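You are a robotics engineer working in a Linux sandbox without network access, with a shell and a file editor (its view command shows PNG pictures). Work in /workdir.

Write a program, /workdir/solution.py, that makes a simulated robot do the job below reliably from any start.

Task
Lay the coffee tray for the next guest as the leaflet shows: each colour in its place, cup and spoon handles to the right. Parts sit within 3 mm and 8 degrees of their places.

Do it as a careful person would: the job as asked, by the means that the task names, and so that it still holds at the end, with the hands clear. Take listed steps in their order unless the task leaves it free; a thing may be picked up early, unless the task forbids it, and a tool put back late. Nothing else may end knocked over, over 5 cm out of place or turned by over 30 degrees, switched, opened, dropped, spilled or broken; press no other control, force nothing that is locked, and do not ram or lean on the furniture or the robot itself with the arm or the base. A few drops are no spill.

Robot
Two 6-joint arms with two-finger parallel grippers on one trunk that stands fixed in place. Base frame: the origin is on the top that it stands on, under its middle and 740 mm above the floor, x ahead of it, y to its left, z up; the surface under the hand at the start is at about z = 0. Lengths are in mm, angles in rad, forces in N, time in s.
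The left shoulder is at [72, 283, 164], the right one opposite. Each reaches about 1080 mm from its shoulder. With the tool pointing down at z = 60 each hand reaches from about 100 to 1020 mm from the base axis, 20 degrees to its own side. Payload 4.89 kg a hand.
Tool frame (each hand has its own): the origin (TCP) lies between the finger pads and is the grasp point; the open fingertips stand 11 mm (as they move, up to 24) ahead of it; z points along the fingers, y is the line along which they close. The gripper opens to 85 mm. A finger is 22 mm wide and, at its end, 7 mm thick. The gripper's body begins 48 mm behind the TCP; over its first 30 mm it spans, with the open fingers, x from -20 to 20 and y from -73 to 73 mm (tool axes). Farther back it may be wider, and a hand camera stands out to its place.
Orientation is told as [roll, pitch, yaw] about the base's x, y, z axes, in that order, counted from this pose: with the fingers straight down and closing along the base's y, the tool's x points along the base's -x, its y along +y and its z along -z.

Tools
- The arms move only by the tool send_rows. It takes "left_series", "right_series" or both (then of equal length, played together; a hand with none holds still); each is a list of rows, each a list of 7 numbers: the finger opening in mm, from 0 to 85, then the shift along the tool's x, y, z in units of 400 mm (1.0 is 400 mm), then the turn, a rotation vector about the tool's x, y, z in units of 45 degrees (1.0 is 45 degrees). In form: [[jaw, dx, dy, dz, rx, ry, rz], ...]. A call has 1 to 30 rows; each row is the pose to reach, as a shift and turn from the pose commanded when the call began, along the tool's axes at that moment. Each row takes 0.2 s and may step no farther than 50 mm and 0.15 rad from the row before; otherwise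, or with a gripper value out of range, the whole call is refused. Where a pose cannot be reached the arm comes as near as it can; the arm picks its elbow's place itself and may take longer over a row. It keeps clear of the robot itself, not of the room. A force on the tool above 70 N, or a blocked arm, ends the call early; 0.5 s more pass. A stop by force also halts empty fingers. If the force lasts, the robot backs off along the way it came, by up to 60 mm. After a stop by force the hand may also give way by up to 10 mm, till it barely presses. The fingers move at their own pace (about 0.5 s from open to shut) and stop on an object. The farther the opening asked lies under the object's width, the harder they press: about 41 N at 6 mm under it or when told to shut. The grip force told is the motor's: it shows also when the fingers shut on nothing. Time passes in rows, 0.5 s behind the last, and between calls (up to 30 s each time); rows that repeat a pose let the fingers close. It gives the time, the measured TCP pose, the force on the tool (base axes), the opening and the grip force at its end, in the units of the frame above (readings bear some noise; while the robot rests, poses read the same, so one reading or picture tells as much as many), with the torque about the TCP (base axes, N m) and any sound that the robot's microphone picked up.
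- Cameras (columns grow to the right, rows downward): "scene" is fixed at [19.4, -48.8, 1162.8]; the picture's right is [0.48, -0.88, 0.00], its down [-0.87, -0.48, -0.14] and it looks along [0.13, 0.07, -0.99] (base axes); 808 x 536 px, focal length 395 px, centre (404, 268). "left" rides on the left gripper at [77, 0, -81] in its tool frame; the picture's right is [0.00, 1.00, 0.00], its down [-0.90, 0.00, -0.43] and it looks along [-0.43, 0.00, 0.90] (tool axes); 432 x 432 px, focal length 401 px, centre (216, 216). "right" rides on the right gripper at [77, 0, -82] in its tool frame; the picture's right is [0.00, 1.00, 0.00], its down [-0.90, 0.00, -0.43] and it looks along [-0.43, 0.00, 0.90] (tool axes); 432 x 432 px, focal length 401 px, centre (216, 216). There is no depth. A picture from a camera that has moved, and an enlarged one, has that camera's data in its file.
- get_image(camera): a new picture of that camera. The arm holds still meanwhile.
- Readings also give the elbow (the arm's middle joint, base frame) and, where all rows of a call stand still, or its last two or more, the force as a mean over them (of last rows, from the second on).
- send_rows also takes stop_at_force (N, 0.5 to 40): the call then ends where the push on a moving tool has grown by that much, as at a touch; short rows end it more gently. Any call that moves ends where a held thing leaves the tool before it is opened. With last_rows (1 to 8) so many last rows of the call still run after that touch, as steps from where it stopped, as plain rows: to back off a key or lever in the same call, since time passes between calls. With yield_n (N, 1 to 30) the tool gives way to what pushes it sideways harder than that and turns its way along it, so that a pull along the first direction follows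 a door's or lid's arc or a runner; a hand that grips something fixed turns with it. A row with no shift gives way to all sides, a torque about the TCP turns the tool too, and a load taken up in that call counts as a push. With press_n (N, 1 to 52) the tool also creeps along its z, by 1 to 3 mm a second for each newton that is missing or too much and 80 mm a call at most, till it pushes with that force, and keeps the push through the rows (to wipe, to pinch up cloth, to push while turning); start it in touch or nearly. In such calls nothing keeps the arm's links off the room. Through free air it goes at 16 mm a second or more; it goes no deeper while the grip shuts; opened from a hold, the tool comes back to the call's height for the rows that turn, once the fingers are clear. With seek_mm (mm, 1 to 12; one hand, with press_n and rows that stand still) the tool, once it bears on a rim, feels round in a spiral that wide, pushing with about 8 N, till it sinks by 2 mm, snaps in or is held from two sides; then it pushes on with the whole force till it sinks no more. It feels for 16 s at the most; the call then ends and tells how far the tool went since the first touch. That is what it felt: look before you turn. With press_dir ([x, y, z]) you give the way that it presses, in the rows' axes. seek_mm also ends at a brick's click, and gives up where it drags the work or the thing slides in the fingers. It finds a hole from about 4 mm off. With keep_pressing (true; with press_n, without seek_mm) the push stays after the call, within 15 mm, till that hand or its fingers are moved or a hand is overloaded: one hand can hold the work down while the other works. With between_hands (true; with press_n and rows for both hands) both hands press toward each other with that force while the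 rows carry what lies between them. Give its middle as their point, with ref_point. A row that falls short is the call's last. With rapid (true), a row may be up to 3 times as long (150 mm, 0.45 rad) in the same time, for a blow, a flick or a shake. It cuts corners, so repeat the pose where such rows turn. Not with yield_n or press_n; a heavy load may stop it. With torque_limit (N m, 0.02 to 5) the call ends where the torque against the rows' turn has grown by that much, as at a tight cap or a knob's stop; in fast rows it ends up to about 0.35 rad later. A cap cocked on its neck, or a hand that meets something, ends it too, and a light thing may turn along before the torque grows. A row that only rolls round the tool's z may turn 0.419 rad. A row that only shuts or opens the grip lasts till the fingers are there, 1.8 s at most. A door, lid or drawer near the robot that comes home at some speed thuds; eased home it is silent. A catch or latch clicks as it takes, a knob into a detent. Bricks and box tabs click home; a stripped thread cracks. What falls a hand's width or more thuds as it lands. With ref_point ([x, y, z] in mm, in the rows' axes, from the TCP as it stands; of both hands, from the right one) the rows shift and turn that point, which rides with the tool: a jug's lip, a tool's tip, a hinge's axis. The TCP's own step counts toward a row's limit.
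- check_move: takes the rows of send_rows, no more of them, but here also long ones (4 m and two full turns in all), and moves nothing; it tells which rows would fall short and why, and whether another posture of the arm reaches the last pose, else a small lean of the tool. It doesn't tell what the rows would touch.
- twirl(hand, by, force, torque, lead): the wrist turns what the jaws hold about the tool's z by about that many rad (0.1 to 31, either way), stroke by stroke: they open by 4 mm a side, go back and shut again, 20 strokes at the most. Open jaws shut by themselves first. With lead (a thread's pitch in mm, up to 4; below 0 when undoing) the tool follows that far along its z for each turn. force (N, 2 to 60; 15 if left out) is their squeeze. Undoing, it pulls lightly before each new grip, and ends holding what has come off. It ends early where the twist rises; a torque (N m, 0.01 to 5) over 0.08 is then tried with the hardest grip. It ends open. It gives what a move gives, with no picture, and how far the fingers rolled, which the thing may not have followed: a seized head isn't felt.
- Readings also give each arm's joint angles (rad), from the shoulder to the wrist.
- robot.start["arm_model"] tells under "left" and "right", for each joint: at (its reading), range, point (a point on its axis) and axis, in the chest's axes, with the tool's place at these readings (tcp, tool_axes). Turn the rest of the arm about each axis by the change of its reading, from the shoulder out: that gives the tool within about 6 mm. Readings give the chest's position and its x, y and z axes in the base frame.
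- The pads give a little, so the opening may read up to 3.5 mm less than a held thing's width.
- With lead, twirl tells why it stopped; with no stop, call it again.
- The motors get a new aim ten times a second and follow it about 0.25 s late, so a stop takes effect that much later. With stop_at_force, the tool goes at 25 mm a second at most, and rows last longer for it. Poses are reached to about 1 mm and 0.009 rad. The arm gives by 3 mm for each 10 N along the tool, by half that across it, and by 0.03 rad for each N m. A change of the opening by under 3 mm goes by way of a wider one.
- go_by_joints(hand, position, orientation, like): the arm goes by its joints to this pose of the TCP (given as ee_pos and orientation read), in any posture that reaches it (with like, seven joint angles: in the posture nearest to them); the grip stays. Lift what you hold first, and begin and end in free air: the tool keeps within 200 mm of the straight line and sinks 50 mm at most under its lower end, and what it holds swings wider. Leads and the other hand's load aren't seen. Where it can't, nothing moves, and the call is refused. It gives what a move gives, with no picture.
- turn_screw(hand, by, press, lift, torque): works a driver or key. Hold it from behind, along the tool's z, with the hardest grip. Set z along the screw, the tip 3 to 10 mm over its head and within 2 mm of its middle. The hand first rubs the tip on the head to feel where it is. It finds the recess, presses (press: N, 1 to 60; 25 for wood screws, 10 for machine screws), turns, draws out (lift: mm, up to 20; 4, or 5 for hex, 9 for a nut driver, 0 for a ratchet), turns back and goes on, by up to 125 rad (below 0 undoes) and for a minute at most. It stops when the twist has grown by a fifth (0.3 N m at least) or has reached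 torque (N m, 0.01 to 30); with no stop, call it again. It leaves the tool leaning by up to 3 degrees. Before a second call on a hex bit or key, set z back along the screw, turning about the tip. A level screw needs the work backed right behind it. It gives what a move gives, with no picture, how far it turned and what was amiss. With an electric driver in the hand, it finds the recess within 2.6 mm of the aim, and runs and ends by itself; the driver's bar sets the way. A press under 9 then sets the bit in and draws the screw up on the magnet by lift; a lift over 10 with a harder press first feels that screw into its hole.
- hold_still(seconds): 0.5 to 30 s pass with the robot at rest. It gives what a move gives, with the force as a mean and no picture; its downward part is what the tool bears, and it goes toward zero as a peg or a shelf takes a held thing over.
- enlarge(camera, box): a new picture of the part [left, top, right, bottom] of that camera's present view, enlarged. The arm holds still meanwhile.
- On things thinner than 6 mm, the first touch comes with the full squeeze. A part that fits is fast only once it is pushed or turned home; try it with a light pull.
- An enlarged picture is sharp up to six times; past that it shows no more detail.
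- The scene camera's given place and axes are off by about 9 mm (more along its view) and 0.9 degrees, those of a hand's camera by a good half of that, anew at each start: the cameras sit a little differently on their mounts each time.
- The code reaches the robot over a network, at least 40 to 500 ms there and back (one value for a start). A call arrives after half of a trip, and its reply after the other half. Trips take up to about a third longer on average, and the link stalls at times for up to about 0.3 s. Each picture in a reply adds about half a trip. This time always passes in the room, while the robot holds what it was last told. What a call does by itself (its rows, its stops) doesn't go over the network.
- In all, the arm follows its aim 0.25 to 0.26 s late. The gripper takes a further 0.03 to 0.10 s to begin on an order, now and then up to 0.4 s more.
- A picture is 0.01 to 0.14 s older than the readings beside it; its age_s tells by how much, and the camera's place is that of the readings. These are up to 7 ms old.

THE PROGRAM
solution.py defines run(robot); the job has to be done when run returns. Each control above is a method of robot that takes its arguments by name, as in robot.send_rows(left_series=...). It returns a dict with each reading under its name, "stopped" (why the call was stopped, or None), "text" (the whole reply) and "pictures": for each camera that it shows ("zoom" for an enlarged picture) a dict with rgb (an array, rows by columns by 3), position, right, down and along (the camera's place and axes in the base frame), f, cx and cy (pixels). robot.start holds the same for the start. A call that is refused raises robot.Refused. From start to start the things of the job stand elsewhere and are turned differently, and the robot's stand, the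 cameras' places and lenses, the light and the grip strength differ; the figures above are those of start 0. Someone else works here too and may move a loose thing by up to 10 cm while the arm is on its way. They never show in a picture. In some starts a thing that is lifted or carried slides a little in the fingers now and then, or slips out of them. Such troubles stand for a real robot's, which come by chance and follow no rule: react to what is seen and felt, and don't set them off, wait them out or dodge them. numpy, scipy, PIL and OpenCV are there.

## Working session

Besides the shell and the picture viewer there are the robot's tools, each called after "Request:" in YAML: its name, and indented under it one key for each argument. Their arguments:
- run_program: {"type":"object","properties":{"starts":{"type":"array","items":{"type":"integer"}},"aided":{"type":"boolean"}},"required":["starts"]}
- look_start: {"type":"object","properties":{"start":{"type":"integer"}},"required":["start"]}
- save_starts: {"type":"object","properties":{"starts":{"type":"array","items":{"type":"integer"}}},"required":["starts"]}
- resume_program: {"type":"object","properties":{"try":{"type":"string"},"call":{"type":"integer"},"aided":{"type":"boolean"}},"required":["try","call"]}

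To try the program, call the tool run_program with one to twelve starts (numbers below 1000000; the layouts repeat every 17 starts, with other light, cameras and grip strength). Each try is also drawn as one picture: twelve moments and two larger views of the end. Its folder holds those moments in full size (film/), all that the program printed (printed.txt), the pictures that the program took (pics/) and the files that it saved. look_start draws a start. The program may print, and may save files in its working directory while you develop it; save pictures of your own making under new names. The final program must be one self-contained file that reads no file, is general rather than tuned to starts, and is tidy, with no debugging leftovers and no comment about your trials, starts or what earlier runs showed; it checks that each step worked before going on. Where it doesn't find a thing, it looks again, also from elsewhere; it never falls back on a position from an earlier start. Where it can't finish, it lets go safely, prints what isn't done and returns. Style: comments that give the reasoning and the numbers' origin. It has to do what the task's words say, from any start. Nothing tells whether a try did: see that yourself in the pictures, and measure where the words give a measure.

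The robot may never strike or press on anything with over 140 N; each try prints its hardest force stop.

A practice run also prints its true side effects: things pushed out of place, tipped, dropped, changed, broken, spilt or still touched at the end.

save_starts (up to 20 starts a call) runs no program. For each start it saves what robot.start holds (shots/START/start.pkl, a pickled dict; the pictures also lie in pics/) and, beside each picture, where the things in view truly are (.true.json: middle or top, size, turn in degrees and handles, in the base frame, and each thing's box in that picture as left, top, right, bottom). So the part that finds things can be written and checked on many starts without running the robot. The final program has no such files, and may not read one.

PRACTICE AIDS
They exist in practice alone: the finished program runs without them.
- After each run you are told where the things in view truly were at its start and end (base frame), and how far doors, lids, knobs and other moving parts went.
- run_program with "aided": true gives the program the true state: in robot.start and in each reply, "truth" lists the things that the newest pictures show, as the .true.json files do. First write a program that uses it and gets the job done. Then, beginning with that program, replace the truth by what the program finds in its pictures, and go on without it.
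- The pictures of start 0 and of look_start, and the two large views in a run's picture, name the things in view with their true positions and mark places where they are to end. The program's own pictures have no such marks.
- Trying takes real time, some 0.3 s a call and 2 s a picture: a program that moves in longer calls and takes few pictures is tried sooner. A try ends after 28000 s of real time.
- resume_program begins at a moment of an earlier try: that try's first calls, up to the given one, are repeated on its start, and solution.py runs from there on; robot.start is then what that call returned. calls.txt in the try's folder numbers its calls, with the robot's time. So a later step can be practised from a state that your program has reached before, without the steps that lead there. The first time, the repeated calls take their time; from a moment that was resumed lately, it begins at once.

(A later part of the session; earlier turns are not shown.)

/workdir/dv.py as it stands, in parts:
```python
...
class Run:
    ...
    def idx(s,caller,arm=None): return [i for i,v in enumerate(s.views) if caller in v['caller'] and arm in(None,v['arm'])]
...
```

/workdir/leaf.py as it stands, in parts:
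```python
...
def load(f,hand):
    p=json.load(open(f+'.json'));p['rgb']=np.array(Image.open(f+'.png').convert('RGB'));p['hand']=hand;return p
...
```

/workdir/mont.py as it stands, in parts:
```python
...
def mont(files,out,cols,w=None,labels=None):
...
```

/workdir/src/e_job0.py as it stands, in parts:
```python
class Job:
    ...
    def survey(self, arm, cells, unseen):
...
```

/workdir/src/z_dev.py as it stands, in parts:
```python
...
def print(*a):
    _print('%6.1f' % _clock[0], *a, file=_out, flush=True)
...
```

```bash
cd /workdir && cat src/c_vision.py
```

```text
# ------------------------------------------------------------------------------------- vision

def tip_lead(opening):
    """How far the fingertips stand ahead of the TCP: 11 mm open, 24 mm shut, on a 57 mm link."""
    return 11 + (np.sqrt(57.15 ** 2 - (opening / 2 - 4.9) ** 2) - 43.04) * 13 / 14.11


def camera_frame(picture):
    pose = frame(picture["position"])
    left, _, right = np.linalg.svd(np.c_[picture["right"], picture["down"], picture["along"]])
    pose[:3, :3] = left @ right
    return pose


class View:
    """A picture from a hand camera, whose given pose is corrected by the arm's calibration."""

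    def __init__(self, picture, arm):
        self.arm, self.tool = arm, arm.pose
        self.rgb = picture["rgb"].astype(np.float32)
        self.given = camera_frame(picture)
        self.f = picture["f"]
        self.centre = np.array([picture["cx"], picture["cy"]]) - 0.5
        self.size = np.array(self.rgb.shape[1::-1])
        # The square root evens out the contrast of edges in light and dark places.
        self.tones = 16 * np.sqrt(self.rgb + 4)
        self.flow = self._edge_flow()
        self.open = self._open_pixels(arm.width)

    @property
    def pose(self):
        return self.given @ self.arm.mount

    def project(self, points, pose=None):
        local = apply(inv(self.pose if pose is None else pose), points)
        return local[..., :2] / np.maximum(local[..., 2:], 1) * self.f + self.centre

    def pixel_size(self, point):
        return norm(point - self.pose[:3, 3]) / self.f

    def _edge_flow(self):
        """Edge direction per pixel as a complex number of doubled angle, of length 0 to 1."""
        dx = ndimage.gaussian_filter(self.tones, (1, 1, 0), order=(0, 1, 0))
        dy = ndimage.gaussian_filter(self.tones, (1, 1, 0), order=(1, 0, 0))
        gradient = dx + 1j * dy
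        power = (abs(gradient) ** 2).sum(-1)
        # Most of any picture is plain, so the median tells the grain.
        self.grain = np.sqrt(np.median(power))
        return ((gradient ** 2).sum(-1) / (power + (2 + 2 * self.grain) ** 2)).astype(np.complex64)

    def _open_pixels(self, width):
        """The pixels that the hand's own fingers leave free."""
        free = np.ones(self.rgb.shape[:2], np.uint8)
        lead = tip_lead(width)
        for side in (-1, 1):
            finger = np.vstack([oblong(12, 4.7, lead + 1, (0, side * (width / 2 + 3.5))),
                                oblong(14, 14, -30, (0, side * (width / 2 + 13)))])
            corners = self.project(apply(self.tool, finger)).round().astype(np.int32)
            cv2.fillConvexPoly(free, cv2.convexHull(corners), 0)
        return cv2.erode(free, np.ones((5, 5), np.uint8), borderValue=0) > 0

    def at(self, image, pixels):
        index = np.clip(np.rint(pixels).astype(int), 0, self.size - 1)
        return image[index[..., 1], index[..., 0]]

    def shows(self, points):
        return self.at(self.open, self.project(points))

    def colour(self, points):
        """Median colour at those of the points that are in the picture."""
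        points = points[self.shows(points)]
        if not len(points):
            return np.full(3, np.nan)
        return np.median(self.at(self.rgb, self.project(points)), axis=0)

    def find_edges(self, pixels, normals, reach, darkening=False):
        """Distance along each normal to the strongest edge within reach, and its strength."""
        steps = np.arange(-reach - 2, reach + 2.25, 0.5)
        line = (pixels[:, None] + normals[:, None] * steps[:, None]).astype(np.float32)
        tones = cv2.remap(self.tones, line[..., 0], line[..., 1], cv2.INTER_LINEAR,
                          borderMode=cv2.BORDER_REPLICATE)
        slope = 2 * ndimage.gaussian_filter1d(tones, 1.5, axis=1, order=1)
        strength = -slope.sum(-1) / np.sqrt(3) if darkening else norm(slope, axis=-1)
        peaks = np.zeros_like(strength)
        peaks[:, 1:-1] = strength[:, 1:-1] * ((strength[:, 1:-1] >= strength[:, :-2])
                                              & (strength[:, 1:-1] > strength[:, 2:]))
        best = (peaks * np.exp(-(steps / reach) ** 2 / 2))[:, 3:-3].argmax(1) + 3
        rows = np.arange(len(best))
        before, peak, after = (strength[rows, best + k] for k in (-1, 0, 1))
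        between = np.clip((before - after) / np.minimum(before - 2 * peak + after, -1e-6), -1, 1)
        return steps[best] + between / 4, peaks[rows, best]


def along_polygon(corners, pixels, spacing):
    """Evenly spaced points of a closed polygon, with the outward normals of its picture."""
    sides = np.roll(pixels, -1, 0) - pixels
    lengths = norm(sides, axis=1)
    ends = np.cumsum(lengths)
    run = np.arange(min(spacing, ends[-1]) / 2, ends[-1], spacing)
    side = np.searchsorted(ends, run)
    share = 1 - (ends[side] - run) / lengths[side]
    points = corners[side] + share[:, None] * (np.roll(corners, -1, 0) - corners)[side]
    turning = np.sign((pixels[:, 0] * sides[:, 1] - pixels[:, 1] * sides[:, 0]).sum())
    return points, turning * unit(sides[side, ::-1] * (1, -1))


def outline(shape, pose, view, spacing=4.0):
    """Points (in the thing's frame) on the edges that the view should show, and their normals."""
    camera = inv(pose) @ view.pose
    hulls = []
    for piece in shape.hulls:
        pixels = view.project(piece, camera)
        corners = cv2.convexHull(pixels.astype(np.float32), returnPoints=False)[:, 0]
        hulls.append((piece[corners], pixels[corners]))
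    found = []
    for index, (corners, pixels) in enumerate(hulls):
        points, normals = along_polygon(corners, pixels, spacing)
        outside = view.project(points, camera) + 0.5 * normals
        bare = np.ones(len(points), bool)
        for _, other in hulls[:index] + hulls[index + 1:]:
            sides, rays = np.roll(other, -1, 0) - other, outside[:, None] - other
            bare &= (sides[:, 0] * rays[..., 1] - sides[:, 1] * rays[..., 0] < 0).any(1)
        found.append((points[bare], normals[bare]))
    for face in shape.faces:
        if camera[2, 3] > face[0, 2]:
            found.append(along_polygon(face, view.project(face, camera), spacing))
    return np.vstack([f[0] for f in found]), np.vstack([f[1] for f in found])


def agreement(view, points, normals):
    """How well edges of the right direction lie at these points: near 1 on a thing, 0 off it."""
    pixels = view.project(points)
    seen = view.at(view.open, pixels)
    match = (view.at(view.flow, pixels) * (normals[:, 0] - 1j * normals[:, 1]) ** 2).real
    # An outline that is mostly hidden must not score on its few visible points.
    return (match * seen).sum(-1) / np.maximum(seen.sum(-1), 0.7 * len(normals))


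def search(view, shape, poses, middle, half, least):
    """Slide the poses over the table within `half` of `middle`; good fits as (score, pose).

    An outline changes with the line of sight, so it is drawn anew for each tile.
    """
    reach = np.vstack(shape.hulls + shape.faces)
    spacing = max(4.0, np.ptp(reach, axis=0).max() / view.pixel_size(middle) / 12)
    step = 2 * view.pixel_size(middle)
    tiles = np.ceil(np.array(half) / (30 * step)).astype(int)
    tile = np.array(half) / tiles
    shifts = grid(*(np.arange(-h, h, step) for h in tile))
    hits = []
    for centre in middle + grid(*(h * (2 * np.arange(n) + 1 - n) for h, n in zip(tile, tiles))):
        inside = shifts[view.shows(centre + shifts + (0, 0, poses[0][2, 3] + reach[:, 2].mean()))]
        for pose in poses if len(inside) else ():
            pose = shifted(pose, (*centre[:2], 0))
            points, normals = outline(shape, pose, view, spacing)
            points = apply(pose, points)
            # A dozen points weed out most places before all are tried.
            few = slice(None, None, max(1, len(points) // 12))
            rough = agreement(view, points[few] + inside[:, None], normals[few])
            likely = inside[np.argsort(-rough)[:min(150, (rough > 0.6 * least).sum())]]
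            scores = agreement(view, points + likely[:, None], normals)
            hits += [(score, shifted(pose, shift)) for score, shift in zip(scores, likely)
                     if score > least]
    best = []
    for score, pose in sorted(hits, key=lambda hit: -hit[0]):
        if all(norm(pose[:2, 3] - other[:2, 3]) > 12 for _, other in best):
            best.append((score, pose))
    return best


def fit_edges(model, spread, reaches):
    """Parameters (starting from 0) that draw a model onto the edges of pictures.

    model(parameters) gives per picture (view, place, normals, darkening), where place(parameters)
    are the pixels of its outline points. spread is how far each parameter is expected to be off.
    """
    spread = np.asarray(spread, float)
    values = np.zeros(len(spread))
    for reach in reaches:
        slopes, misses = [], []
        for view, place, normals, darkening in model(values):
            pixels = place(values)
            offset, strength = view.find_edges(pixels, normals, reach, darkening)
            good = view.at(view.open, pixels) & (strength > 2 + 2 * view.grain)
            slopes.append(np.stack([((place(values + 1e-3 * change) - pixels) * normals).sum(1)
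                                    for change in np.diag(spread)], 1)[good] / 1e-3)
            misses.append(offset[good])
        slopes, misses = np.vstack(slopes), np.concatenate(misses)
        # Reweighted least squares: edges that belong to something else lose their say.
        change = np.zeros(len(spread))
        for scale in np.geomspace(reach, max(reach / 5, 0.5), 6):
            weights = 1 / (1 + ((misses - slopes @ change) / scale) ** 2) ** 2
            change = np.linalg.solve(slopes.T @ (slopes * weights[:, None]) + np.eye(len(spread)),
                                     slopes.T @ (weights * misses) - values / spread)
        values = values + change * spread
    return values


def refine(view, shape, pose, moves, reaches=(5, 3, 2)):
    """The pose, corrected by the given moves, that fits the view's edges; and its score.

    moves is (axes, spread): a frame, and the expected error of a shift along and a turn about its
    x, y and z axes, 0 for what cannot change.
    """
    axes, spread = moves[0], np.array(moves[1], float)
    free, back = spread > 0, inv(axes) @ pose

    def posed(values):
        change = np.zeros(6)
        change[free] = values
        return axes @ frame(change[:3], *change[:2:-1]) @ back

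    def model(values):
        points, normals = outline(shape, posed(values), view)
        return [(view, lambda v: view.project(apply(posed(v), points)), normals, False)]

    pose = posed(fit_edges(model, spread[free], reaches))
    return score_of(view, shape, pose), pose


def score_of(view, shape, pose):
    points, normals = outline(shape, pose, view)
    return float(agreement(view, apply(pose, points), normals))


def on_table(pose, turning=True):
    """The moves of a thing that rests on a level surface."""
    return frame(pose[:3, 3]), (5, 5, 0, 0, 0, 0.1 if turning else 0)


def tray_edges(tray, view):
    """The tray's sharpest edges, with normals that point from light to dark.

    A recess shows its pale floor: bounded by the rim on the camera's side, and by the foot of the
    wall on the far side.
    """
    camera = inv(tray) @ view.pose
    found = []
    for seat, radius in RECESSES:
        rim = ring(radius, TRAY_TOP, seat)
        near = (rim[:, :2] - seat) @ unit(camera[:2, 3] - seat) / radius
        rim[near < 0, 2] = SEAT_FLOOR
        flat = view.project(ring(radius, TRAY_TOP, seat), camera)
        sides = np.roll(flat, -1, 0) - np.roll(flat, 1, 0)
        normals = unit(sides[:, ::-1] * (1, -1))
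        normals *= np.sign((normals * (flat - flat.mean(0))).sum(1, keepdims=True))
        found.append((rim[abs(near) > 0.3], normals[abs(near) > 0.3]))
    for slot in SLOTS:
        corners = oblong(*SLOT_HALF, HOLDER_TOP, slot)
        points, normals = along_polygon(corners, view.project(corners, camera), 6.0)
        found.append((points, -normals))
    return np.vstack([f[0] for f in found]), np.vstack([f[1] for f in found])


def calibrate(views, tray):
    """Solve for the camera's mount and the tray's pose together, from views at several turns."""
    arm = views[0].arm
    first_mount = arm.mount

    def unpack(values):
        return (first_mount @ frame(values[:3], *values[3:6]),
                tray @ frame(values[6:9], values[9]))

    def model(values):
        arm.mount, pose = unpack(values)
        for view in views:
            points, normals = tray_edges(pose, view)

            def place(v, view=view, points=points):
                mount, pose = unpack(v)
                return view.project(apply(pose, points), view.given @ mount)
            yield view, place, normals, True

    # The mount is off by about 5 mm and half a degree; the table is at about z = 0.
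    values = fit_edges(model, [6] * 3 + [0.01] * 3 + [8, 8, 2, 0.03], (14, 10, 6, 4, 3, 2))
    arm.mount, tray = unpack(values)
    return tray, min(tray_match(tray, view) for view in views)


def tray_match(tray, view):
    """The share of the tray's visible edges that lie within a pixel of where they should."""
    points, normals = tray_edges(tray, view)
    pixels = view.project(apply(tray, points))
    offset, strength = view.find_edges(pixels, normals, 3, darkening=True)
    seen = view.at(view.open, pixels)
    return ((abs(offset) < 1) & (strength > 3) & seen).sum() / max(seen.sum(), 20)
```

```bash
cd /workdir && cat src/d_arm.py
```

```text
# ---------------------------------------------------------------------------------- obstacles

SIDES = ring(1, 0, count=12)


def prism(points, pose):
    """Half-spaces (normal, offset) of an upright twelve-sided prism round a thing's points."""
    points = apply(pose, points)
    normals = np.vstack([SIDES @ frame(yaw=angles(pose)[0])[:3, :3].T, [0, 0, 1]])
    return np.c_[normals, (points @ normals.T).max(0)]


def leaflet_solid(pose, spare=0.0):
    """The leaflet with its stand, as a prism whose front leans back."""
    half = SHEET_HALF + spare
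    solid = prism(block(STAND_DEPTH / 2, half, 0, SHEET_TOP, (STAND_DEPTH / 2, 0)), pose)
    front = pose[:3, :3] @ (-np.sin(SHEET_LEAN), 0, np.cos(SHEET_LEAN))
    solid[6] = *front, front @ pose[:3, 3] + 3
    return solid


# The camera mast between the arms, as rods (end, end, radius): foot, clamp plate and pole.
MAST = [((-25, 0, 0), (-25, 0, 60), 56), ((-120, 0, 100), (35, 0, 100), 32),
        ((-25, 0, 100), (-170, 0, 800), 24)]


def gaps(points, solids, rods):
    """Distance from each point to the nearest solid or rod."""
    nearest = np.full(points.shape[:-1], np.inf)
    for solid in solids:
        nearest = np.minimum(nearest, (points @ solid[:, :3].T - solid[:, 3]).max(-1))
    for start, end, radius in rods:
        line, rays = np.subtract(end, start), points - start
        share = np.clip(rays @ line / (line @ line), 0, 1)
        nearest = np.minimum(nearest, norm(rays - share[..., None] * line, axis=-1) - radius)
    return nearest


def hand_balls(opening):
    """The hand as balls (x, y, z, radius) in the tool's frame; the bulky ones include a margin."""
    half, lead = opening / 2, tip_lead(opening)
    balls = [(83, 0, -93, 30), (50, 0, -100, 20)]                   # camera and bracket
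    balls += [(0, 0, z, 48) for z in (-100, -135, -170, -205)]      # gripper body and wrist
    for side in (-1, 1):
        for x in (-7.5, 0, 7.5):
            balls += [(x, side * (half + r), lead - back, r)
                      for back, r in ((3.5, 3.5), (10, 4), (18, 4.5), (27, 5.5))]
        balls += [(x, side * (half + 12), lead - 41, 12) for x in (-5, 5)]
        balls += [(0, side * y, -62, 24) for y in (12, half + 10)]
    return np.array(balls, float)


# --------------------------------------------------------------------------------------- arms

class Arm:
    """One arm with its gripper and camera."""

    def __init__(self, robot, name):
        self.robot, self.name = robot, name
        self.reading = robot.start
        self.opening = 85.0             # as last asked for
        self.mount = np.eye(4)          # the camera's true pose in its given frame
        self.tray = None                # the tray's pose, once this arm is calibrated on it
        self.load = np.zeros((0, 4))    # balls round what the hand holds
        self.lens = inv(self.pose) @ camera_frame(robot.start["pictures"][name])

        model = robot.start["arm_model"][name]
        joints = np.array(model["point"]) + robot.start["chest position"]
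        across = np.array(model["axis"][1])
        self.base = joints[0]
        self.offsets = (joints - self.base) @ across        # of each joint from the arm's plane
        in_plane = joints - np.outer(self.offsets, across)
        self.upper, self.fore = norm(np.diff(in_plane[2:5], axis=0), axis=1)
        wrist_axis = np.array(model["axis"][5])
        self.wrist = abs((joints[6] - joints[5]) @ wrist_axis)
        tip = np.array(model["tcp"]) + robot.start["chest position"] - joints[5]
        self.hand = abs(tip @ self.pose[:3, 2])
        self.ranges = np.array(model["range"])
        self.outward = np.sign(self.base[1])

    @property
    def pose(self):
        roll, pitch, yaw = self.reading[self.name + "_orientation"]
        return tool_frame(self.reading[self.name + "_ee_pos"], yaw, pitch, roll)

    @property
    def width(self):
        return self.reading[self.name + "_grip_width"]

    def posture(self, pose):
        """(joint places, heading of the hand) with the elbow up, or None if out of reach.

        The heading is the hand's yaw counted without wrapping, as the last joint has to turn.
        """
        pointing = pose[:3, 2]
        wrist3 = pose[:3, 3] - self.hand * pointing
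        out = wrist3 - self.base
        if np.hypot(*out[:2]) < abs(self.offsets[6]) + 25:
            return None
        azimuth = np.arctan2(out[1], out[0]) - np.arcsin(self.offsets[6] / np.hypot(*out[:2]))
        ahead = np.array([np.cos(azimuth), np.sin(azimuth), 0])
        across = np.array([-ahead[1], ahead[0], 0])
        link = unit(np.cross(pointing, across))
        wrist2 = wrist3 - self.wrist * link
        far, high = (wrist2 - self.base) @ ahead, wrist2[2] - self.base[2]
        bend = np.arccos(np.clip((far ** 2 + high ** 2 - self.upper ** 2 - self.fore ** 2)
                                 / (2 * self.upper * self.fore), -1, 1))
        lift = np.arctan2(far, high) - np.arctan2(self.fore * np.sin(bend),
                                                  self.upper + self.fore * np.cos(bend))
        twist = np.arctan2(pose[:3, 0] @ np.cross(pointing, link), -pose[:3, 0] @ link)
        # Keep off the joints' stops, the stretched elbow and the wrist's singular pose.
        if not (abs(azimuth) < self.ranges[0, 1] - 0.3 and abs(twist) < self.ranges[6, 1] - 0.1
                and self.ranges[1, 0] + 0.1 < lift < self.ranges[1, 1] - 0.1
                and 0.3 < bend < self.ranges[3, 1] - 0.06 and abs(pointing @ across) < 0.92):
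            return None
        rise = self.upper * (np.sin(lift) * ahead + (0, 0, np.cos(lift)))
        shoulder = self.base + self.offsets[1] * across
        wrist1 = wrist2 + (self.offsets[4] - self.offsets[5]) * across
        places = np.array([shoulder, shoulder + rise, self.base + self.offsets[3] * across + rise,
                           wrist1, wrist2, wrist3])
        yaw = angles(pose @ FINGERS_DOWN)[0]
        return places, yaw + 2 * np.pi * np.round((azimuth + twist - yaw) / (2 * np.pi))

    def rods(self, places, whole=False):
        """The base and upper arm as rods; with whole, the rest of the arm too."""
        shoulder, elbow, elbow_in, wrist1, wrist2, wrist3 = places
        rods = [(self.base * (1, 1, 0), self.base, 76), (self.base, shoulder, 68),
                (shoulder, elbow, 58)]
        if whole:
            rods += [(elbow, elbow_in, 68), (elbow_in, wrist1, 50), (wrist1, wrist2, 56),
                     (wrist2, wrist3, 56), (wrist3, self.pose[:3, 3], 105)]
        return rods

    def send(self, poses, origin=None, **options):
        """Play poses as rows; origin is the pose now commanded, at rest the measured one."""
        back = inv(self.pose if origin is None else origin)
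        rows = [[self.opening, *(step[:3, 3] / 400), *(rotvec(step) / (np.pi / 4))]
                for step in (back @ pose for pose in poses)]
        self.reading = self.robot.send_rows(**{self.name + "_series": rows}, **options)
        return self.reading["stopped"]

    def follow(self, poses):
        """Play a path of any length, and come to rest at its end."""
        poses, origin = list(poses) + [poses[-1]] * 2, None
        while poses:
            stopped = self.send(poses[:30], origin)
            if stopped:
                raise Mishap(stopped)
            origin, poses = poses[:30][-1], poses[30:]

    def line(self, goal, stride):
        """Rows on the straight way to a nearby pose."""
        start = self.pose
        turn = rotvec(inv(start) @ goal)
        count = int(max(norm(goal[:3, 3] - start[:3, 3]) / stride, norm(turn) / 0.1)) + 1
        poses = []
        for share in np.arange(1, count + 1) / count:
            poses.append(shifted(start, share * (goal[:3, 3] - start[:3, 3])))
            poses[-1][:3, :3] = start[:3, :3] @ Rotation.from_rotvec(share * turn).as_matrix()
        return poses

    def glide(self, goal, stride=25.0):
        self.follow(self.line(goal, stride))

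    def settle(self, goal):
        """Take out the millimetre or so by which a move falls short."""
        for _ in range(3):
            if (norm(goal[:3, 3] - self.pose[:3, 3]) < 0.25
                    and norm(rotvec(inv(self.pose) @ goal)) < 0.004):
                return
            self.glide(goal)

    def set_fingers(self, opening):
        self.opening = float(np.clip(opening, 0, 85))
        stopped = self.send([self.pose] * 2)
        if stopped:
            raise Mishap(stopped)

    def look(self, box=None):
        if box is None:
            return View(self.robot.get_image(camera=self.name)["pictures"][self.name], self)
        return View(self.robot.enlarge(camera=self.name, box=box)["pictures"]["zoom"], self)

    def viewpoint(self, target, distance, yaw, lean):
        """The tool pose whose camera looks at target, leaning so far from straight down."""
        built_in = np.arctan2(-self.lens[0, 2], self.lens[2, 2])
        pose = tool_frame((0, 0, 0), yaw, built_in - lean)
        return shifted(pose, target - apply(pose @ self.lens, (0, 0, distance)))


class Room:
    """What the arms have to keep clear of, and ways round it."""

    def __init__(self, arms):
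        self.arms = arms
        self.solids = {}    # by owner, lists of half-space sets

    def obstacles(self, arm, ignore=()):
        solids = [solid for owner, group in self.solids.items() if owner not in ignore
                  for solid in group]
        rods = list(MAST)
        for other in self.arms:
            posture = other.posture(other.pose)
            if other is not arm and posture:
                rods += other.rods(posture[0], whole=True)
        return solids, rods

    def clearance(self, arm, poses, opening, load=None, ignore=()):
        """The least gap at each pose; minus infinity where the arm cannot take it."""
        solids, rods = self.obstacles(arm, ignore)
        balls = np.vstack([hand_balls(opening), arm.load if load is None else load])
        result = np.full(len(poses), -np.inf)
        reached, bodies, own = [], [], []
        for index, pose in enumerate(poses):
            posture = arm.posture(pose)
            if posture:
                places = posture[0]
                hand = apply(pose, balls[:, :3])
                forearm = np.linspace(places[2], places[3], 6)
                reached.append(index)
                bodies.append(np.vstack([hand, places[4:], forearm]))
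                own.append((gaps(hand, [], arm.rods(places)) - balls[:, 3]).min())
        if reached:
            bodies, radii = np.array(bodies), np.r_[balls[:, 3], [58] * 8]
            free = np.minimum(gaps(bodies, solids, rods), bodies[..., 2]) - radii
            result[reached] = np.minimum(free.min(1), own)
        return result

    def in_sight(self, arm, pose, points):
        """Which points the camera would have in its picture, unhidden, with the tool at pose."""
        camera = pose @ arm.lens
        local = apply(inv(camera), points)
        x, y = (local[:, :2] / np.maximum(local[:, 2:], 1)).T
        # The picture spans 0.54 of the depth each way, and the fingers fill its lower corners.
        framed = (abs(x) < 0.47) & (abs(y) < 0.47) & ((abs(x) < 0.27) | (y < 0.08))
        rods = self.obstacles(arm)[1] + arm.rods(arm.posture(pose)[0])
        rays = np.linspace(points[framed], camera[:3, 3], 14)[:-1]
        framed[framed] = gaps(rays, self.solids.get("leaflet", []), rods).min(0) > 5
        return framed

    def route(self, arm, goal):
        """Rows to goal: up as far as need be, across (if need be by a detour), and down."""
        ends = []
        for pose in (arm.pose, goal):
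            posture = arm.posture(pose)
            yaw, pitch, roll = angles(pose @ FINGERS_DOWN)
            ends.append(np.r_[pose[:3, 3], posture[1] if posture else yaw, pitch, roll])
        start, end = ends
        middle = (start + end) / 2
        away = unit(middle[:2] - arm.base[:2])
        detours = [None] + [middle[:2] + way for way in
                            (80 * away, (-100, 0), 180 * away, (-200, 0), 300 * away)]
        lowest = max(start[2], end[2])
        options = []
        for height, detour in itertools.product((0, 30, 60, 110, 170, 250, 330), detours):
            keys = [start, start.copy(), middle.copy(), end.copy(), end]
            if detour is not None:
                keys[2][:2] = detour
            for key in keys[1:4]:
                key[2] = lowest + height
            options.append(np.array(keys))
        options.append(np.array([start, end]))
        # 15 mm allows for the corners that the lagging arm cuts.
        opening = max(arm.opening, arm.width)
        at_ends = self.clearance(arm, [arm.pose, goal], opening)
        needed = min(15, at_ends[np.isfinite(at_ends)].min(initial=15) - 1)
        for keys in sorted(options, key=lambda k: norm(np.diff(k[:, :3], axis=0), axis=1).sum()):
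            if all((self.clearance(arm, self.rows(keys, stride), opening) >= needed).all()
                   for stride in (60, 15)):
                return self.rows(keys, 35 if len(arm.load) else 45)
        return None

    @staticmethod
    def rows(keys, stride):
        poses = []
        for start, end in zip(keys, keys[1:]):
            count = int(np.ceil(max(norm((end - start)[:3]) / stride,
                                    abs((end - start)[3:]).sum() / 0.14) - 1e-6))
            poses += [tool_frame(key[:3], *key[3:]) for key in np.linspace(start, end, count + 1)[1:]]
        return poses or [tool_frame(keys[-1][:3], *keys[-1][3:])]

    def travel(self, arm, goal):
        rows = self.route(arm, goal)
        if rows is None:
            raise Mishap("no free way for the %s hand" % arm.name)
        arm.follow(rows)
```

```bash
cd /workdir && cat src/e_job0.py src/z_dev.py dv.py mont.py; nproc; free -g
```

```text
class Job:
    def __init__(self, robot):
        self.arms = [Arm(robot, "left"), Arm(robot, "right")]
        self.room = Room(self.arms)
        self.tray = None

    def park(self, arm):
        self.room.travel(arm, tool_frame((300, arm.base[1] + 200 * arm.outward, 420), 0.5*arm.outward))

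    def use(self, arm):
        for other in self.arms:
            if other is not arm and other.pose[1, 3] * other.outward < abs(other.base[1]) + 190:
                self.park(other)

    def look_from(self, arm, poses, points):
        """Go to the first of the poses that is free and shows the points, and take a picture."""
        for pose, gap in zip(poses, self.room.clearance(arm, poses, 85)):
            if gap > 15 and self.room.in_sight(arm, pose, points).all():
                rows = self.room.route(arm, pose)
                if rows:
                    arm.follow(rows)
                    return arm.look()
        return None

    def set_tray(self, tray):
        self.tray = tray
        back, ends = AREA_X[1], AREA_Y
        self.room.solids["tray"] = (
            [prism(block(*TRAY_HALF, 0, TRAY_TOP), tray),
             prism(block(13, 111, 0, HOLDER_TOP, SLOTS[1]), tray)]
            + [prism(block(31, 3, 0, PEG_TOP, (-68.5, y)), tray) for y in RAILS]
            + [prism(block(2, TRAY_HALF[1], 0, TRAY_RIM, (s * (TRAY_HALF[0] - 2), 0)), tray) for s in (-1, 1)]
            + [prism(block(TRAY_HALF[0], 2, 0, TRAY_RIM, (0, s * (TRAY_HALF[1] - 2))), tray) for s in (-1, 1)])
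        self.room.solids["room"] = [prism(block(100, 3000, 0, 3000, (back + 100, 0)), tray),
                                    prism(block(500, 500, 0, 120, (0, ends[1] + 510)), tray),
                                    prism(block(500, 500, 0, 320, (0, ends[1] + 680)), tray)]

    def find_tray(self):
        for arm in self.arms:
            arm.glide(shifted(arm.pose, (-60, 0, 400 - arm.pose[2, 3])), 45)
        middle = np.mean([arm.pose[1, 3] for arm in self.arms])
        poses = [frame(yaw=yaw) for yaw in np.radians(np.arange(-15, 16, 1.5))]
        for y in middle + np.array([0, -250, 250, -500, 500, -750, 750]):
            arm = self.arms[1] if y < 100 else self.arms[0]
            self.use(arm)
            target = np.array([330, y, 0])
            view = self.look_from(arm, [arm.viewpoint(target, 560, yaw, lean) for lean in (0.25, 0.1, 0.4)
                                        for yaw in (0, 0.5, -0.5, 1.2, -1.2)], target[None])
            for score, pose in search(view, TRAY, poses, target, (200, 250), 0.3)[:1] if view else ():
                score, pose = refine(view, TRAY, pose, on_table(pose))
                print("tray", score, pose[:3,3], angles(pose)[0])
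                if score > 0.45:
                    self.set_tray(pose)
                    self.room.solids["leaflet"] = [leaflet_solid(pose @ frame((TRAY_HALF[0] + 10, 0, 0)), 110)]
                    return arm
        raise Mishap("the tray was not found")

    def calibrate(self, arm):
        self.use(arm)
        middle = apply(self.tray, (0, 0, TRAY_TOP))
        facing = np.arctan2(*(middle - arm.base)[1::-1])
        views = []
        for turn, lean, distance in ((0, 0.1, 400), (-0.9, 0.6, 330), (-1.9, 0.45, 240), (0, 0.45, 230), (0.9, 0.1, 300), (1.9, 0.5, 330)):
            poses = [arm.viewpoint(middle, distance + more, facing + (turn * less) * arm.outward, lean + tilt)
                     for less in (1, 0.8, 0.5) for more in (0, 60) for tilt in (0, 0.2, -0.2)]
            views.append(self.look_from(arm, poses, middle[None]))
        views = [view for view in views if view]
        if len(views) >= 5:
            tray, match = calibrate(views, self.tray)
            print(arm.name, len(views), match, tray[:3,3].round(2), angles(tray)[0].round(4), arm.mount[:3,3].round(2), (rotvec(arm.mount)*1000).round(1))
            if match > 0.6:
                arm.tray = tray
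                self.set_tray(tray)
        else: print(arm.name,'views',len(views))

    def read_leaflet(self, arm):
        target = apply(self.tray, (190, -100, 45))
        heading = angles(self.tray)[0]
        del self.room.solids["leaflet"]
        poses=[arm.viewpoint(target, 380, heading + yaw, lean) for yaw in (0,0.3,-0.3) for lean in (0.75,0.6)]
        self.room.solids["leaflet"] = [leaflet_solid(self.tray @ frame((TRAY_HALF[0] + 10, 0, 0)), 110)]
        view = self.look_from(arm, poses, apply(self.tray,(100,-100,40))[None])
        poses = [frame(yaw=heading + yaw) @ frame((0, 100, 0)) for yaw in np.radians(np.arange(-12, 13, 2))]
        hits = search(view, LEAFLET, poses, apply(self.tray, (180, -100, 0)), (60, 130), 0.3)
        score, pose = hits[0]
        score, pose = refine(view, LEAFLET, pose, on_table(pose))
        print('leaflet', [round(h[0],2) for h in hits[:3]], score, apply(pose,(96.5,0,0)), np.degrees(angles(pose)[0]))
        self.room.solids["leaflet"] = [leaflet_solid(pose)]
        px = view.project(apply(pose @ PANEL, (0, 0, 0)))
        arm.look([int(px[0])-80,int(px[1])-80,int(px[0])+80,int(px[1])+80])

    def survey(self, arm, cells, unseen):
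        self.use(arm)
        untried = unseen & (norm(cells[:, :2] - arm.base[:2], axis=1) < 900)
        if all(a.tray is not None for a in self.arms):
            untried &= (cells[:, 1] * arm.outward > -60)
        while untried.sum() > 12:
            crowd = np.exp(-(norm(cells[untried, None] - cells[untried], axis=-1) / 170) ** 4).sum(1)
            target = cells[untried][crowd.argmax()]
            poses = [arm.viewpoint(target, 480, yaw, lean) for lean in (0.1, 0.35) for yaw in np.arange(12) * np.pi / 6]
            poses = [pose for pose, gap in zip(poses, self.room.clearance(arm, poses, 85)) if gap > 15]
            here = arm.posture(arm.pose)[1]
            poses.sort(key=lambda pose: 4 * abs(arm.posture(pose)[1] - here) - self.room.in_sight(arm, pose, cells[untried]).sum())
            view = self.look_from(arm, poses, np.zeros((0, 3)))
            if view:
                unseen &= ~self.room.in_sight(arm, arm.pose, cells)
            untried &= unseen & (norm(cells - target, axis=1) > 70)
            print('survey', arm.name, target.round(), view is not None, unseen.sum(), untried.sum())


def run(robot):
    job = Job(robot)
    first = job.find_tray()
    cells = grid(np.arange(AREA_X[0], AREA_X[1]-60, 30), np.arange(*AREA_Y, 30), 25)
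    cells = apply(job.tray, cells[(abs(cells[:, :2]) > TRAY_HALF).any(1)])
    job.calibrate(first)
    job.read_leaflet(first)
    unseen = gaps(cells, job.room.solids["leaflet"], MAST+[(a.base*(1,1,0),a.base,160) for a in job.arms]) > 15
    other = job.arms[1 - job.arms.index(first)]
    job.calibrate(other)
    for arm in (other, first):
        if arm.tray is not None:
            job.survey(arm, cells, unseen)


# ======================= DEV HARNESS =======================
import pickle as _pickle, sys as _sys, time as _time, traceback as _tb
_real_run = run
_LOG = {'views': [], 'calls': []}
_out = open('dev.txt', 'w')
_print = print
_clock = [0]
def print(*a):
    _print('%6.1f' % _clock[0], *a, file=_out, flush=True)
class _Proxy:
    def __init__(s, r): s._r = r; s.start = r.start; s.Refused = r.Refused; s.n = 0
    def __getattr__(s, k):
        f = getattr(s._r, k)
        def g(**kw):
            s.n += 1
            r = f(**kw)
            if 'clock' in r: _clock[0] = r['clock']
            if r.get('stopped'): print('   call', s.n, k, 'STOPPED', r['stopped'])
            if k == 'send_rows':
                known = ('clock', 'left_', 'right_', 'chest', 'left joints', 'right joints')
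                extra = [l for l in r['text'].split('\n') if not l.startswith(known) and l != r.get('stopped')]
                if extra: print('   call', s.n, 'SAYS', extra)
            _LOG['calls'].append((s.n, k, kw, {a: b for a, b in r.items() if a not in ('pictures', 'text')}))
            s.last = r
            return r
        return g
_vi = View.__init__
def _vinit(self, picture, arm):
    _vi(self, picture, arm)
    self.index = len(_LOG['views'])
    _LOG['views'].append(dict(picture=picture, arm=arm.name, tool=arm.pose, width=arm.width, mount=arm.mount, call=arm.robot.n,
        truth=arm.robot.last.get('truth'), caller=[f.name for f in _tb.extract_stack()[-6:-1]], tray=arm.tray))
View.__init__ = _vinit
def run(robot):
    np.set_printoptions(precision=2, suppress=True, linewidth=170)
    t = _time.time(); c = _time.process_time()
    try:
        _real_run(_Proxy(robot))
    except Exception:
        print(_tb.format_exc()); _print(_tb.format_exc()[-600:])
    _LOG['start'] = robot.start
    _pickle.dump(_LOG, open('log.pkl', 'wb'))
    _print('real %.0f cpu %.0f views %d' % (_time.time() - t, _time.process_time() - c, len(_LOG['views'])))
import pickle,time,glob,sys,os
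import numpy as np
from core import *
import core
from mont import mont
np.set_printoptions(precision=2, suppress=True, linewidth=170)
class R: pass
class Run:
    def __init__(s,d):
        s.d=d;s.L=pickle.load(open(d+'/log.pkl','rb'));r=R();r.start=s.L['start'];s.robot=r
        s.arms={n:Arm(r,n) for n in('left','right')};s.views=s.L['views'];s.calls=s.L['calls']
        s.mount={};s.tray={}
        for v in s.views:
            s.mount[v['arm']]=v['mount']
            if v['tray'] is not None: s.tray[v['arm']]=v['tray']
        for n,m in s.mount.items(): s.arms[n].mount=m
    def put(s,name,tool,width=85):
        a=s.arms[name];a.reading=dict(a.reading);y,p,r=angles(tool@FINGERS_DOWN)
        a.reading[name+'_ee_pos']=tool[:3,3];a.reading[name+'_orientation']=[r,p,y];a.reading[name+'_grip_width']=width;return a
    def V(s,i):
        v=s.views[i];w=View(v['picture'],s.put(v['arm'],v['tool'],v['width']));w.index=i;return w
    def idx(s,caller,arm=None): return [i for i,v in enumerate(s.views) if caller in v['caller'] and arm in(None,v['arm'])]
def draw(view,items,scale=1):
    im=cv2.resize(view.rgb.astype(np.uint8),None,fx=scale,fy=scale,interpolation=cv2.INTER_CUBIC)
    for shape,pose,label in items:
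        pts,_=outline(shape,pose,view)
        px=(view.project(apply(pose,pts))+.5)*scale
        for q in px: cv2.circle(im,(int(q[0]),int(q[1])),0 if scale<2 else 1,(255,255,0),-1)
        if label and len(px): cv2.putText(im,label,(int(px[:,0].min()),int(px[:,1].min())-3),0,.4,(255,255,0))
    return im
import sys
from PIL import Image, ImageDraw
def mont(files,out,cols,w=None,labels=None):
    ims=[Image.open(f).convert('RGB') if isinstance(f,str) else Image.fromarray(f) for f in files]
    if w: ims=[i.resize((w,int(i.height*w/i.width)),Image.LANCZOS) for i in ims]
    W=max(i.width for i in ims);H=max(i.height for i in ims)
    rows=(len(ims)+cols-1)//cols
    m=Image.new('RGB',(W*cols,H*rows))
    for k,i in enumerate(ims):
        m.paste(i,((k%cols)*W,(k//cols)*H))
        if labels: ImageDraw.Draw(m).text(((k%cols)*W+3,(k//cols)*H+3),str(labels[k]),fill=(255,255,0))
    m.save(out)
if __name__=='__main__':
    mont(sys.argv[4:],sys.argv[1],int(sys.argv[2]),int(sys.argv[3]) or None,[f.split('/')[-1] for f in sys.argv[4:]])
2
               total        used        free      shared  buff/cache   available
Mem:               3           0           3           0           0           3
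Swap:              0           0           0
```

View /workdir/start0/pics/000_scene.png

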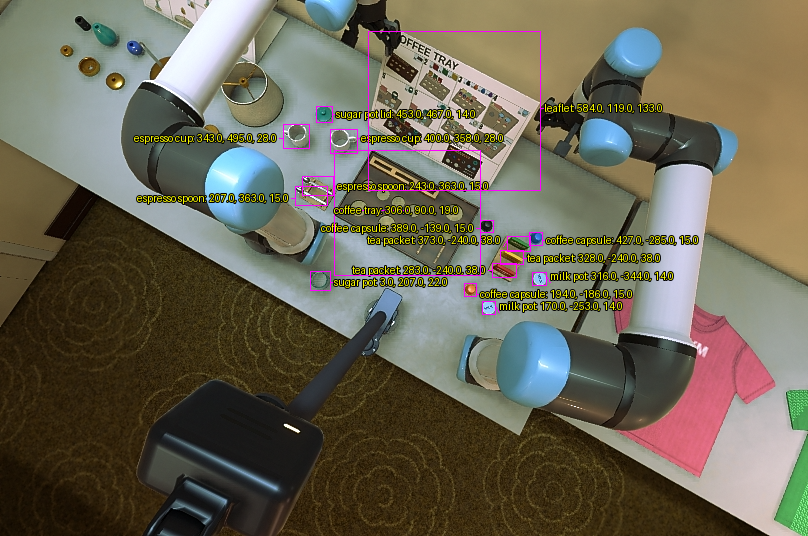

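```bash
cd /workdir && ls runs/006_start1 runs/006_start1/* | head -60; cat runs/006_start1/dev.txt; cat runs/006_start9/dev.txt; python3 -c "
import json;d=json.load(open('shots/0/pics/000_scene.true.json')) if __import__('os').path.exists('shots/0/pics/000_scene.true.json') else None
print(d)" | head -c 3500; ls shots/0 shots/0/*
```

```text
runs/006_start1/calls.txt
runs/006_start1/dev.txt
runs/006_start1/film.png
runs/006_start1/log.pkl
runs/006_start1/printed.txt
runs/006_start1/solution.py

runs/006_start1:
calls.txt
dev.txt
film
film.png
log.pkl
pics
printed.txt
solution.py

runs/006_start1/film:
00_0s.png
01_7s.png
02_15s.png
03_30s.png
04_38s.png
05_47s.png
06_54s.png
07_61s.png
08_69s.png
09_83s.png
10_90s.png
11_91s.png

runs/006_start1/pics:
000_left.json
000_left.png
000_right.json
000_right.png
000_scene.json
000_scene.png
006_right.json
006_right.png
009_right.json
009_right.png
011_right.json
011_right.png
014_right.json
014_right.png
016_right.json
016_right.png
019_right.json
019_right.png
021_right.json
021_right.png
024_right.json
024_right.png
025_zoom.json
025_zoom.png
029_left.json
029_left.png
031_left.json
031_left.png
  10.4 tray 0.8009585253084407 [307.14  -1.85   0.  ] -0.0018559740142948934
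  34.0 right 6 0.92 [306.61  -9.65   0.82] 0.0009 [-2.97 -0.72  1.03] [-0.1 -4.3  1.3]
  37.5 leaflet [np.float64(0.95), np.float64(0.58), np.float64(0.55)] 0.9455315645550941 [573.94 -25.09   0.  ] 2.4787485696406484
  65.0 left 6 0.8951841359773371 [306.38  -9.37  -0.26] -0.0068 [-0.16 -1.89  5.19] [ 8.3  4.5 -0.4]
  69.0 survey left [418. 328.  25.] True 308 83
  72.4 survey left [ 87. 119.  25.] True 235 13
  76.7 survey left [538. 478.  25.] True 229 7
  83.0 survey right [ 416. -392.   25.] True 73 72
  86.6 survey right [  87. -151.   25.] True 19 18
  90.1 survey right [447. -92.  25.] True 7 7
  10.3 tray 0.792490665173152 [ 300.08 -508.81    0.  ] 0.002091727258820265
  31.2 right 6 0.8564476885644768 [ 306.15 -508.98    0.23] 0.0009 [-6.    1.43 -0.45] [-7.4  8.8  1. ]
  36.5 leaflet [np.float64(0.93), np.float64(0.63), np.float64(0.52)] 0.9704546054569653 [ 536.93 -519.14    0.  ] 0.8129563873047405
  47.1 left views 1
  47.1 Traceback (most recent call last):
  File "solution.py", line 896, in run
    _real_run(_Proxy(robot))
    ~~~~~~~~~^^^^^^^^^^^^^^^
  File "solution.py", line 856, in run
    job.survey(arm, cells, unseen)
    ~~~~~~~~~~^^^^^^^^^^^^^^^^^^^^
  File "solution.py", line 826, in survey
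    self.use(arm)
    ~~~~~~~~^^^^^
  File "solution.py", line 746, in use
    self.park(other)
    ~~~~~~~~~^^^^^^^
  File "solution.py", line 741, in park
    self.room.travel(arm, tool_frame((300, arm.base[1] + 200 * arm.outward, 420), 0.5*arm.outward))
    ~~~~~~~~~~~~~~~~^^^^^^^^^^^^^^^^^^^^^^^^^^^^^^^^^^^^^^^^^^^^^^^^^^^^^^^^^^^^^^^^^^^^^^^^^^^^^^^
  File "solution.py", line 730, in travel
    raise Mishap("no free way for the %s hand" % arm.name)
<run_path>.Mishap: no free way for the left hand

{'time_s': 0.0, 'things': [{'name': 'tea packet', 'centre': [328.0, -240.0, 38.0], 'size': [56.0, 9.0, 66.0], 'yaw': -90.0, 'tilt': 0, 'foot_top_z': [5.0, 71.0], 'box': [500, 250, 523, 264]}, {'name': 'tea packet', 'centre': [373.0, -240.0, 38.0], 'size': [56.0, 9.0, 66.0], 'yaw': -90.0, 'tilt': 0, 'foot_top_z': [5.0, 71.0], 'box': [507, 236, 530, 251]}, {'name': 'tea packet', 'centre': [283.0, -240.0, 38.0], 'size': [56.0, 9.0, 66.0], 'yaw': -90.0, 'tilt': 0, 'foot_top_z': [5.0, 71.0], 'box': [492, 263, 516, 277]}, {'name': 'coffee capsule', 'centre': [427.0, -285.0, 15.0], 'size': [37.0, 37.0, 29.0], 'yaw': -105.0, 'tilt': 0, 'foot_top_z': [0.0, 29.0], 'box': [529, 232, 542, 245]}, {'name': 'coffee capsule', 'centre': [194.0, -186.0, 15.0], 'size': [37.0, 37.0, 29.0], 'yaw': 5.0, 'tilt': 0, 'foot_top_z': [0.0, 29.0], 'box': [464, 283, 476, 296]}, {'name': 'coffee capsule', 'centre': [389.0, -139.0, 15.0], 'size': [37.0, 37.0, 29.0], 'yaw': -18.0, 'tilt': 0, 'foot_top_z': [0.0, 29.0], 'box': [480, 220, 493, 232]}, {'name': 'milk pot', 'centre': [170.0, -253.0, 14.0], 'size': [38.0, 38.0, 28.0], 'yaw': -43.0, 'tilt': 0, 'foot_top_z': [0.0, 29.0], 'box': [482, 301, 495, 314]}, {'name': 'milk pot', 'centre': [316.0, -344.0, 14.0], 'size': [38.0, 38.0, 28.0], 'yaw': -136.0, 'tilt':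 0, 'foot_top_z': [0.0, 29.0], 'box': [532, 272, 546, 285]}, {'name': 'sugar pot', 'centre': [3.0, 207.0, 22.0], 'size': [50.0, 50.0, 44.0], 'yaw': -48.0, 'tilt': 0, 'foot_top_z': [0.0, 44.0], 'box': [310, 271, 330, 290]}, {'name': 'sugar pot lid', 'centre': [453.0, 467.0, 14.0], 'size': [51.0, 51.0, 27.0], 'yaw': -20.0, 'tilt': 0, 'foot_top_z': [0.0, 27.0], 'box': [316, 106, 332, 122]}, {'name': 'espresso cup', 'centre': [400.0, 358.0, 28.0], 'size': [77.0, 54.0, 56.0], 'yaw': -53.0, 'tilt': 0, 'foot_top_z': [0.0, 56.0], 'box': [330, 129, 357, 153]}, {'name': 'espresso cup', 'centre': [343.0, 495.0, 28.0], 'size': [77.0, 54.0, 56.0], 'yaw': 109.0, 'tilt': 0, 'foot_top_z': [0.0, 56.0], 'box': [283, 124, 309, 148]}, {'name': 'espresso spoon', 'centre': [207.0, 363.0, 15.0], 'size': [106.0, 19.0, 6.0], 'yaw': -90.0, 'tilt': 0, 'foot_top_z': [12.0, 19.0], 'box': [295, 186, 327, 205]}, {'name': 'espresso spoon', 'centre': [243.0, 363.0, 15.0], 'size': [106.0, 19.0, 6.0], 'yaw': -90.0, 'tilt': 0, 'foot_top_z': [12.0, 19.0], 'box': [302, 176, 333, 195]}, {'name': 'leaflet', 'centre': [584.0, 119.0, 133.0], 'size': [420.0, 193.0, 265.0], 'yaw': -90.0, 'tilt': 0, 'foot_top_z': [0.0, 265.0], 'box': [368, 31, 540, 190]}, {'name': 'coffee tray', 'centre': [306.0, 90.0, 19.0], 'size': [370.0, 230.0, 37.0], 'yaw': -90.0, 'tilt': 0, 'foot_top_z': [0.0, 37.0], 'box': [334, 150, 480, 275]}]}
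shots/0/start.pkl

shots/0:
pics
start.pkl

shots/0/pics:
000_left.json
000_left.png
000_left.true.json
000_right.json
000_right.png
000_right.true.json
000_scene.json
000_scene.png
000_scene.true.json
```

```bash
cd /workdir && cat > t4.py <<'E'
from dv import *
ims=[];lab=[]
for s in (1,10,15):
    r=Run('runs/006_start%d'%s)
    print(s,len(r.views),r.idx('survey'),r.idx('read_leaflet'))
    for i in r.idx('survey')[:6]:
        ims.append(r.views[i]['picture']['rgb']);lab.append((s,i))
mont(ims[:12],'v/survey.png',4,labels=lab)
ims=[]
for s in (1,9,10,15):
    r=Run('runs/006_start%d'%s)
    for i in r.idx('read_leaflet'): ims.append(r.views[i]['picture']['rgb'])
mont(ims,'v/leaf.png',4)
E
python3 t4.py
```

```text
1 21 [15, 16, 17, 18, 19, 20] [7, 8]
10 21 [15, 16, 17, 18, 19, 20] [7, 8]
15 20 [15, 16, 17, 18, 19] [7, 8]
```

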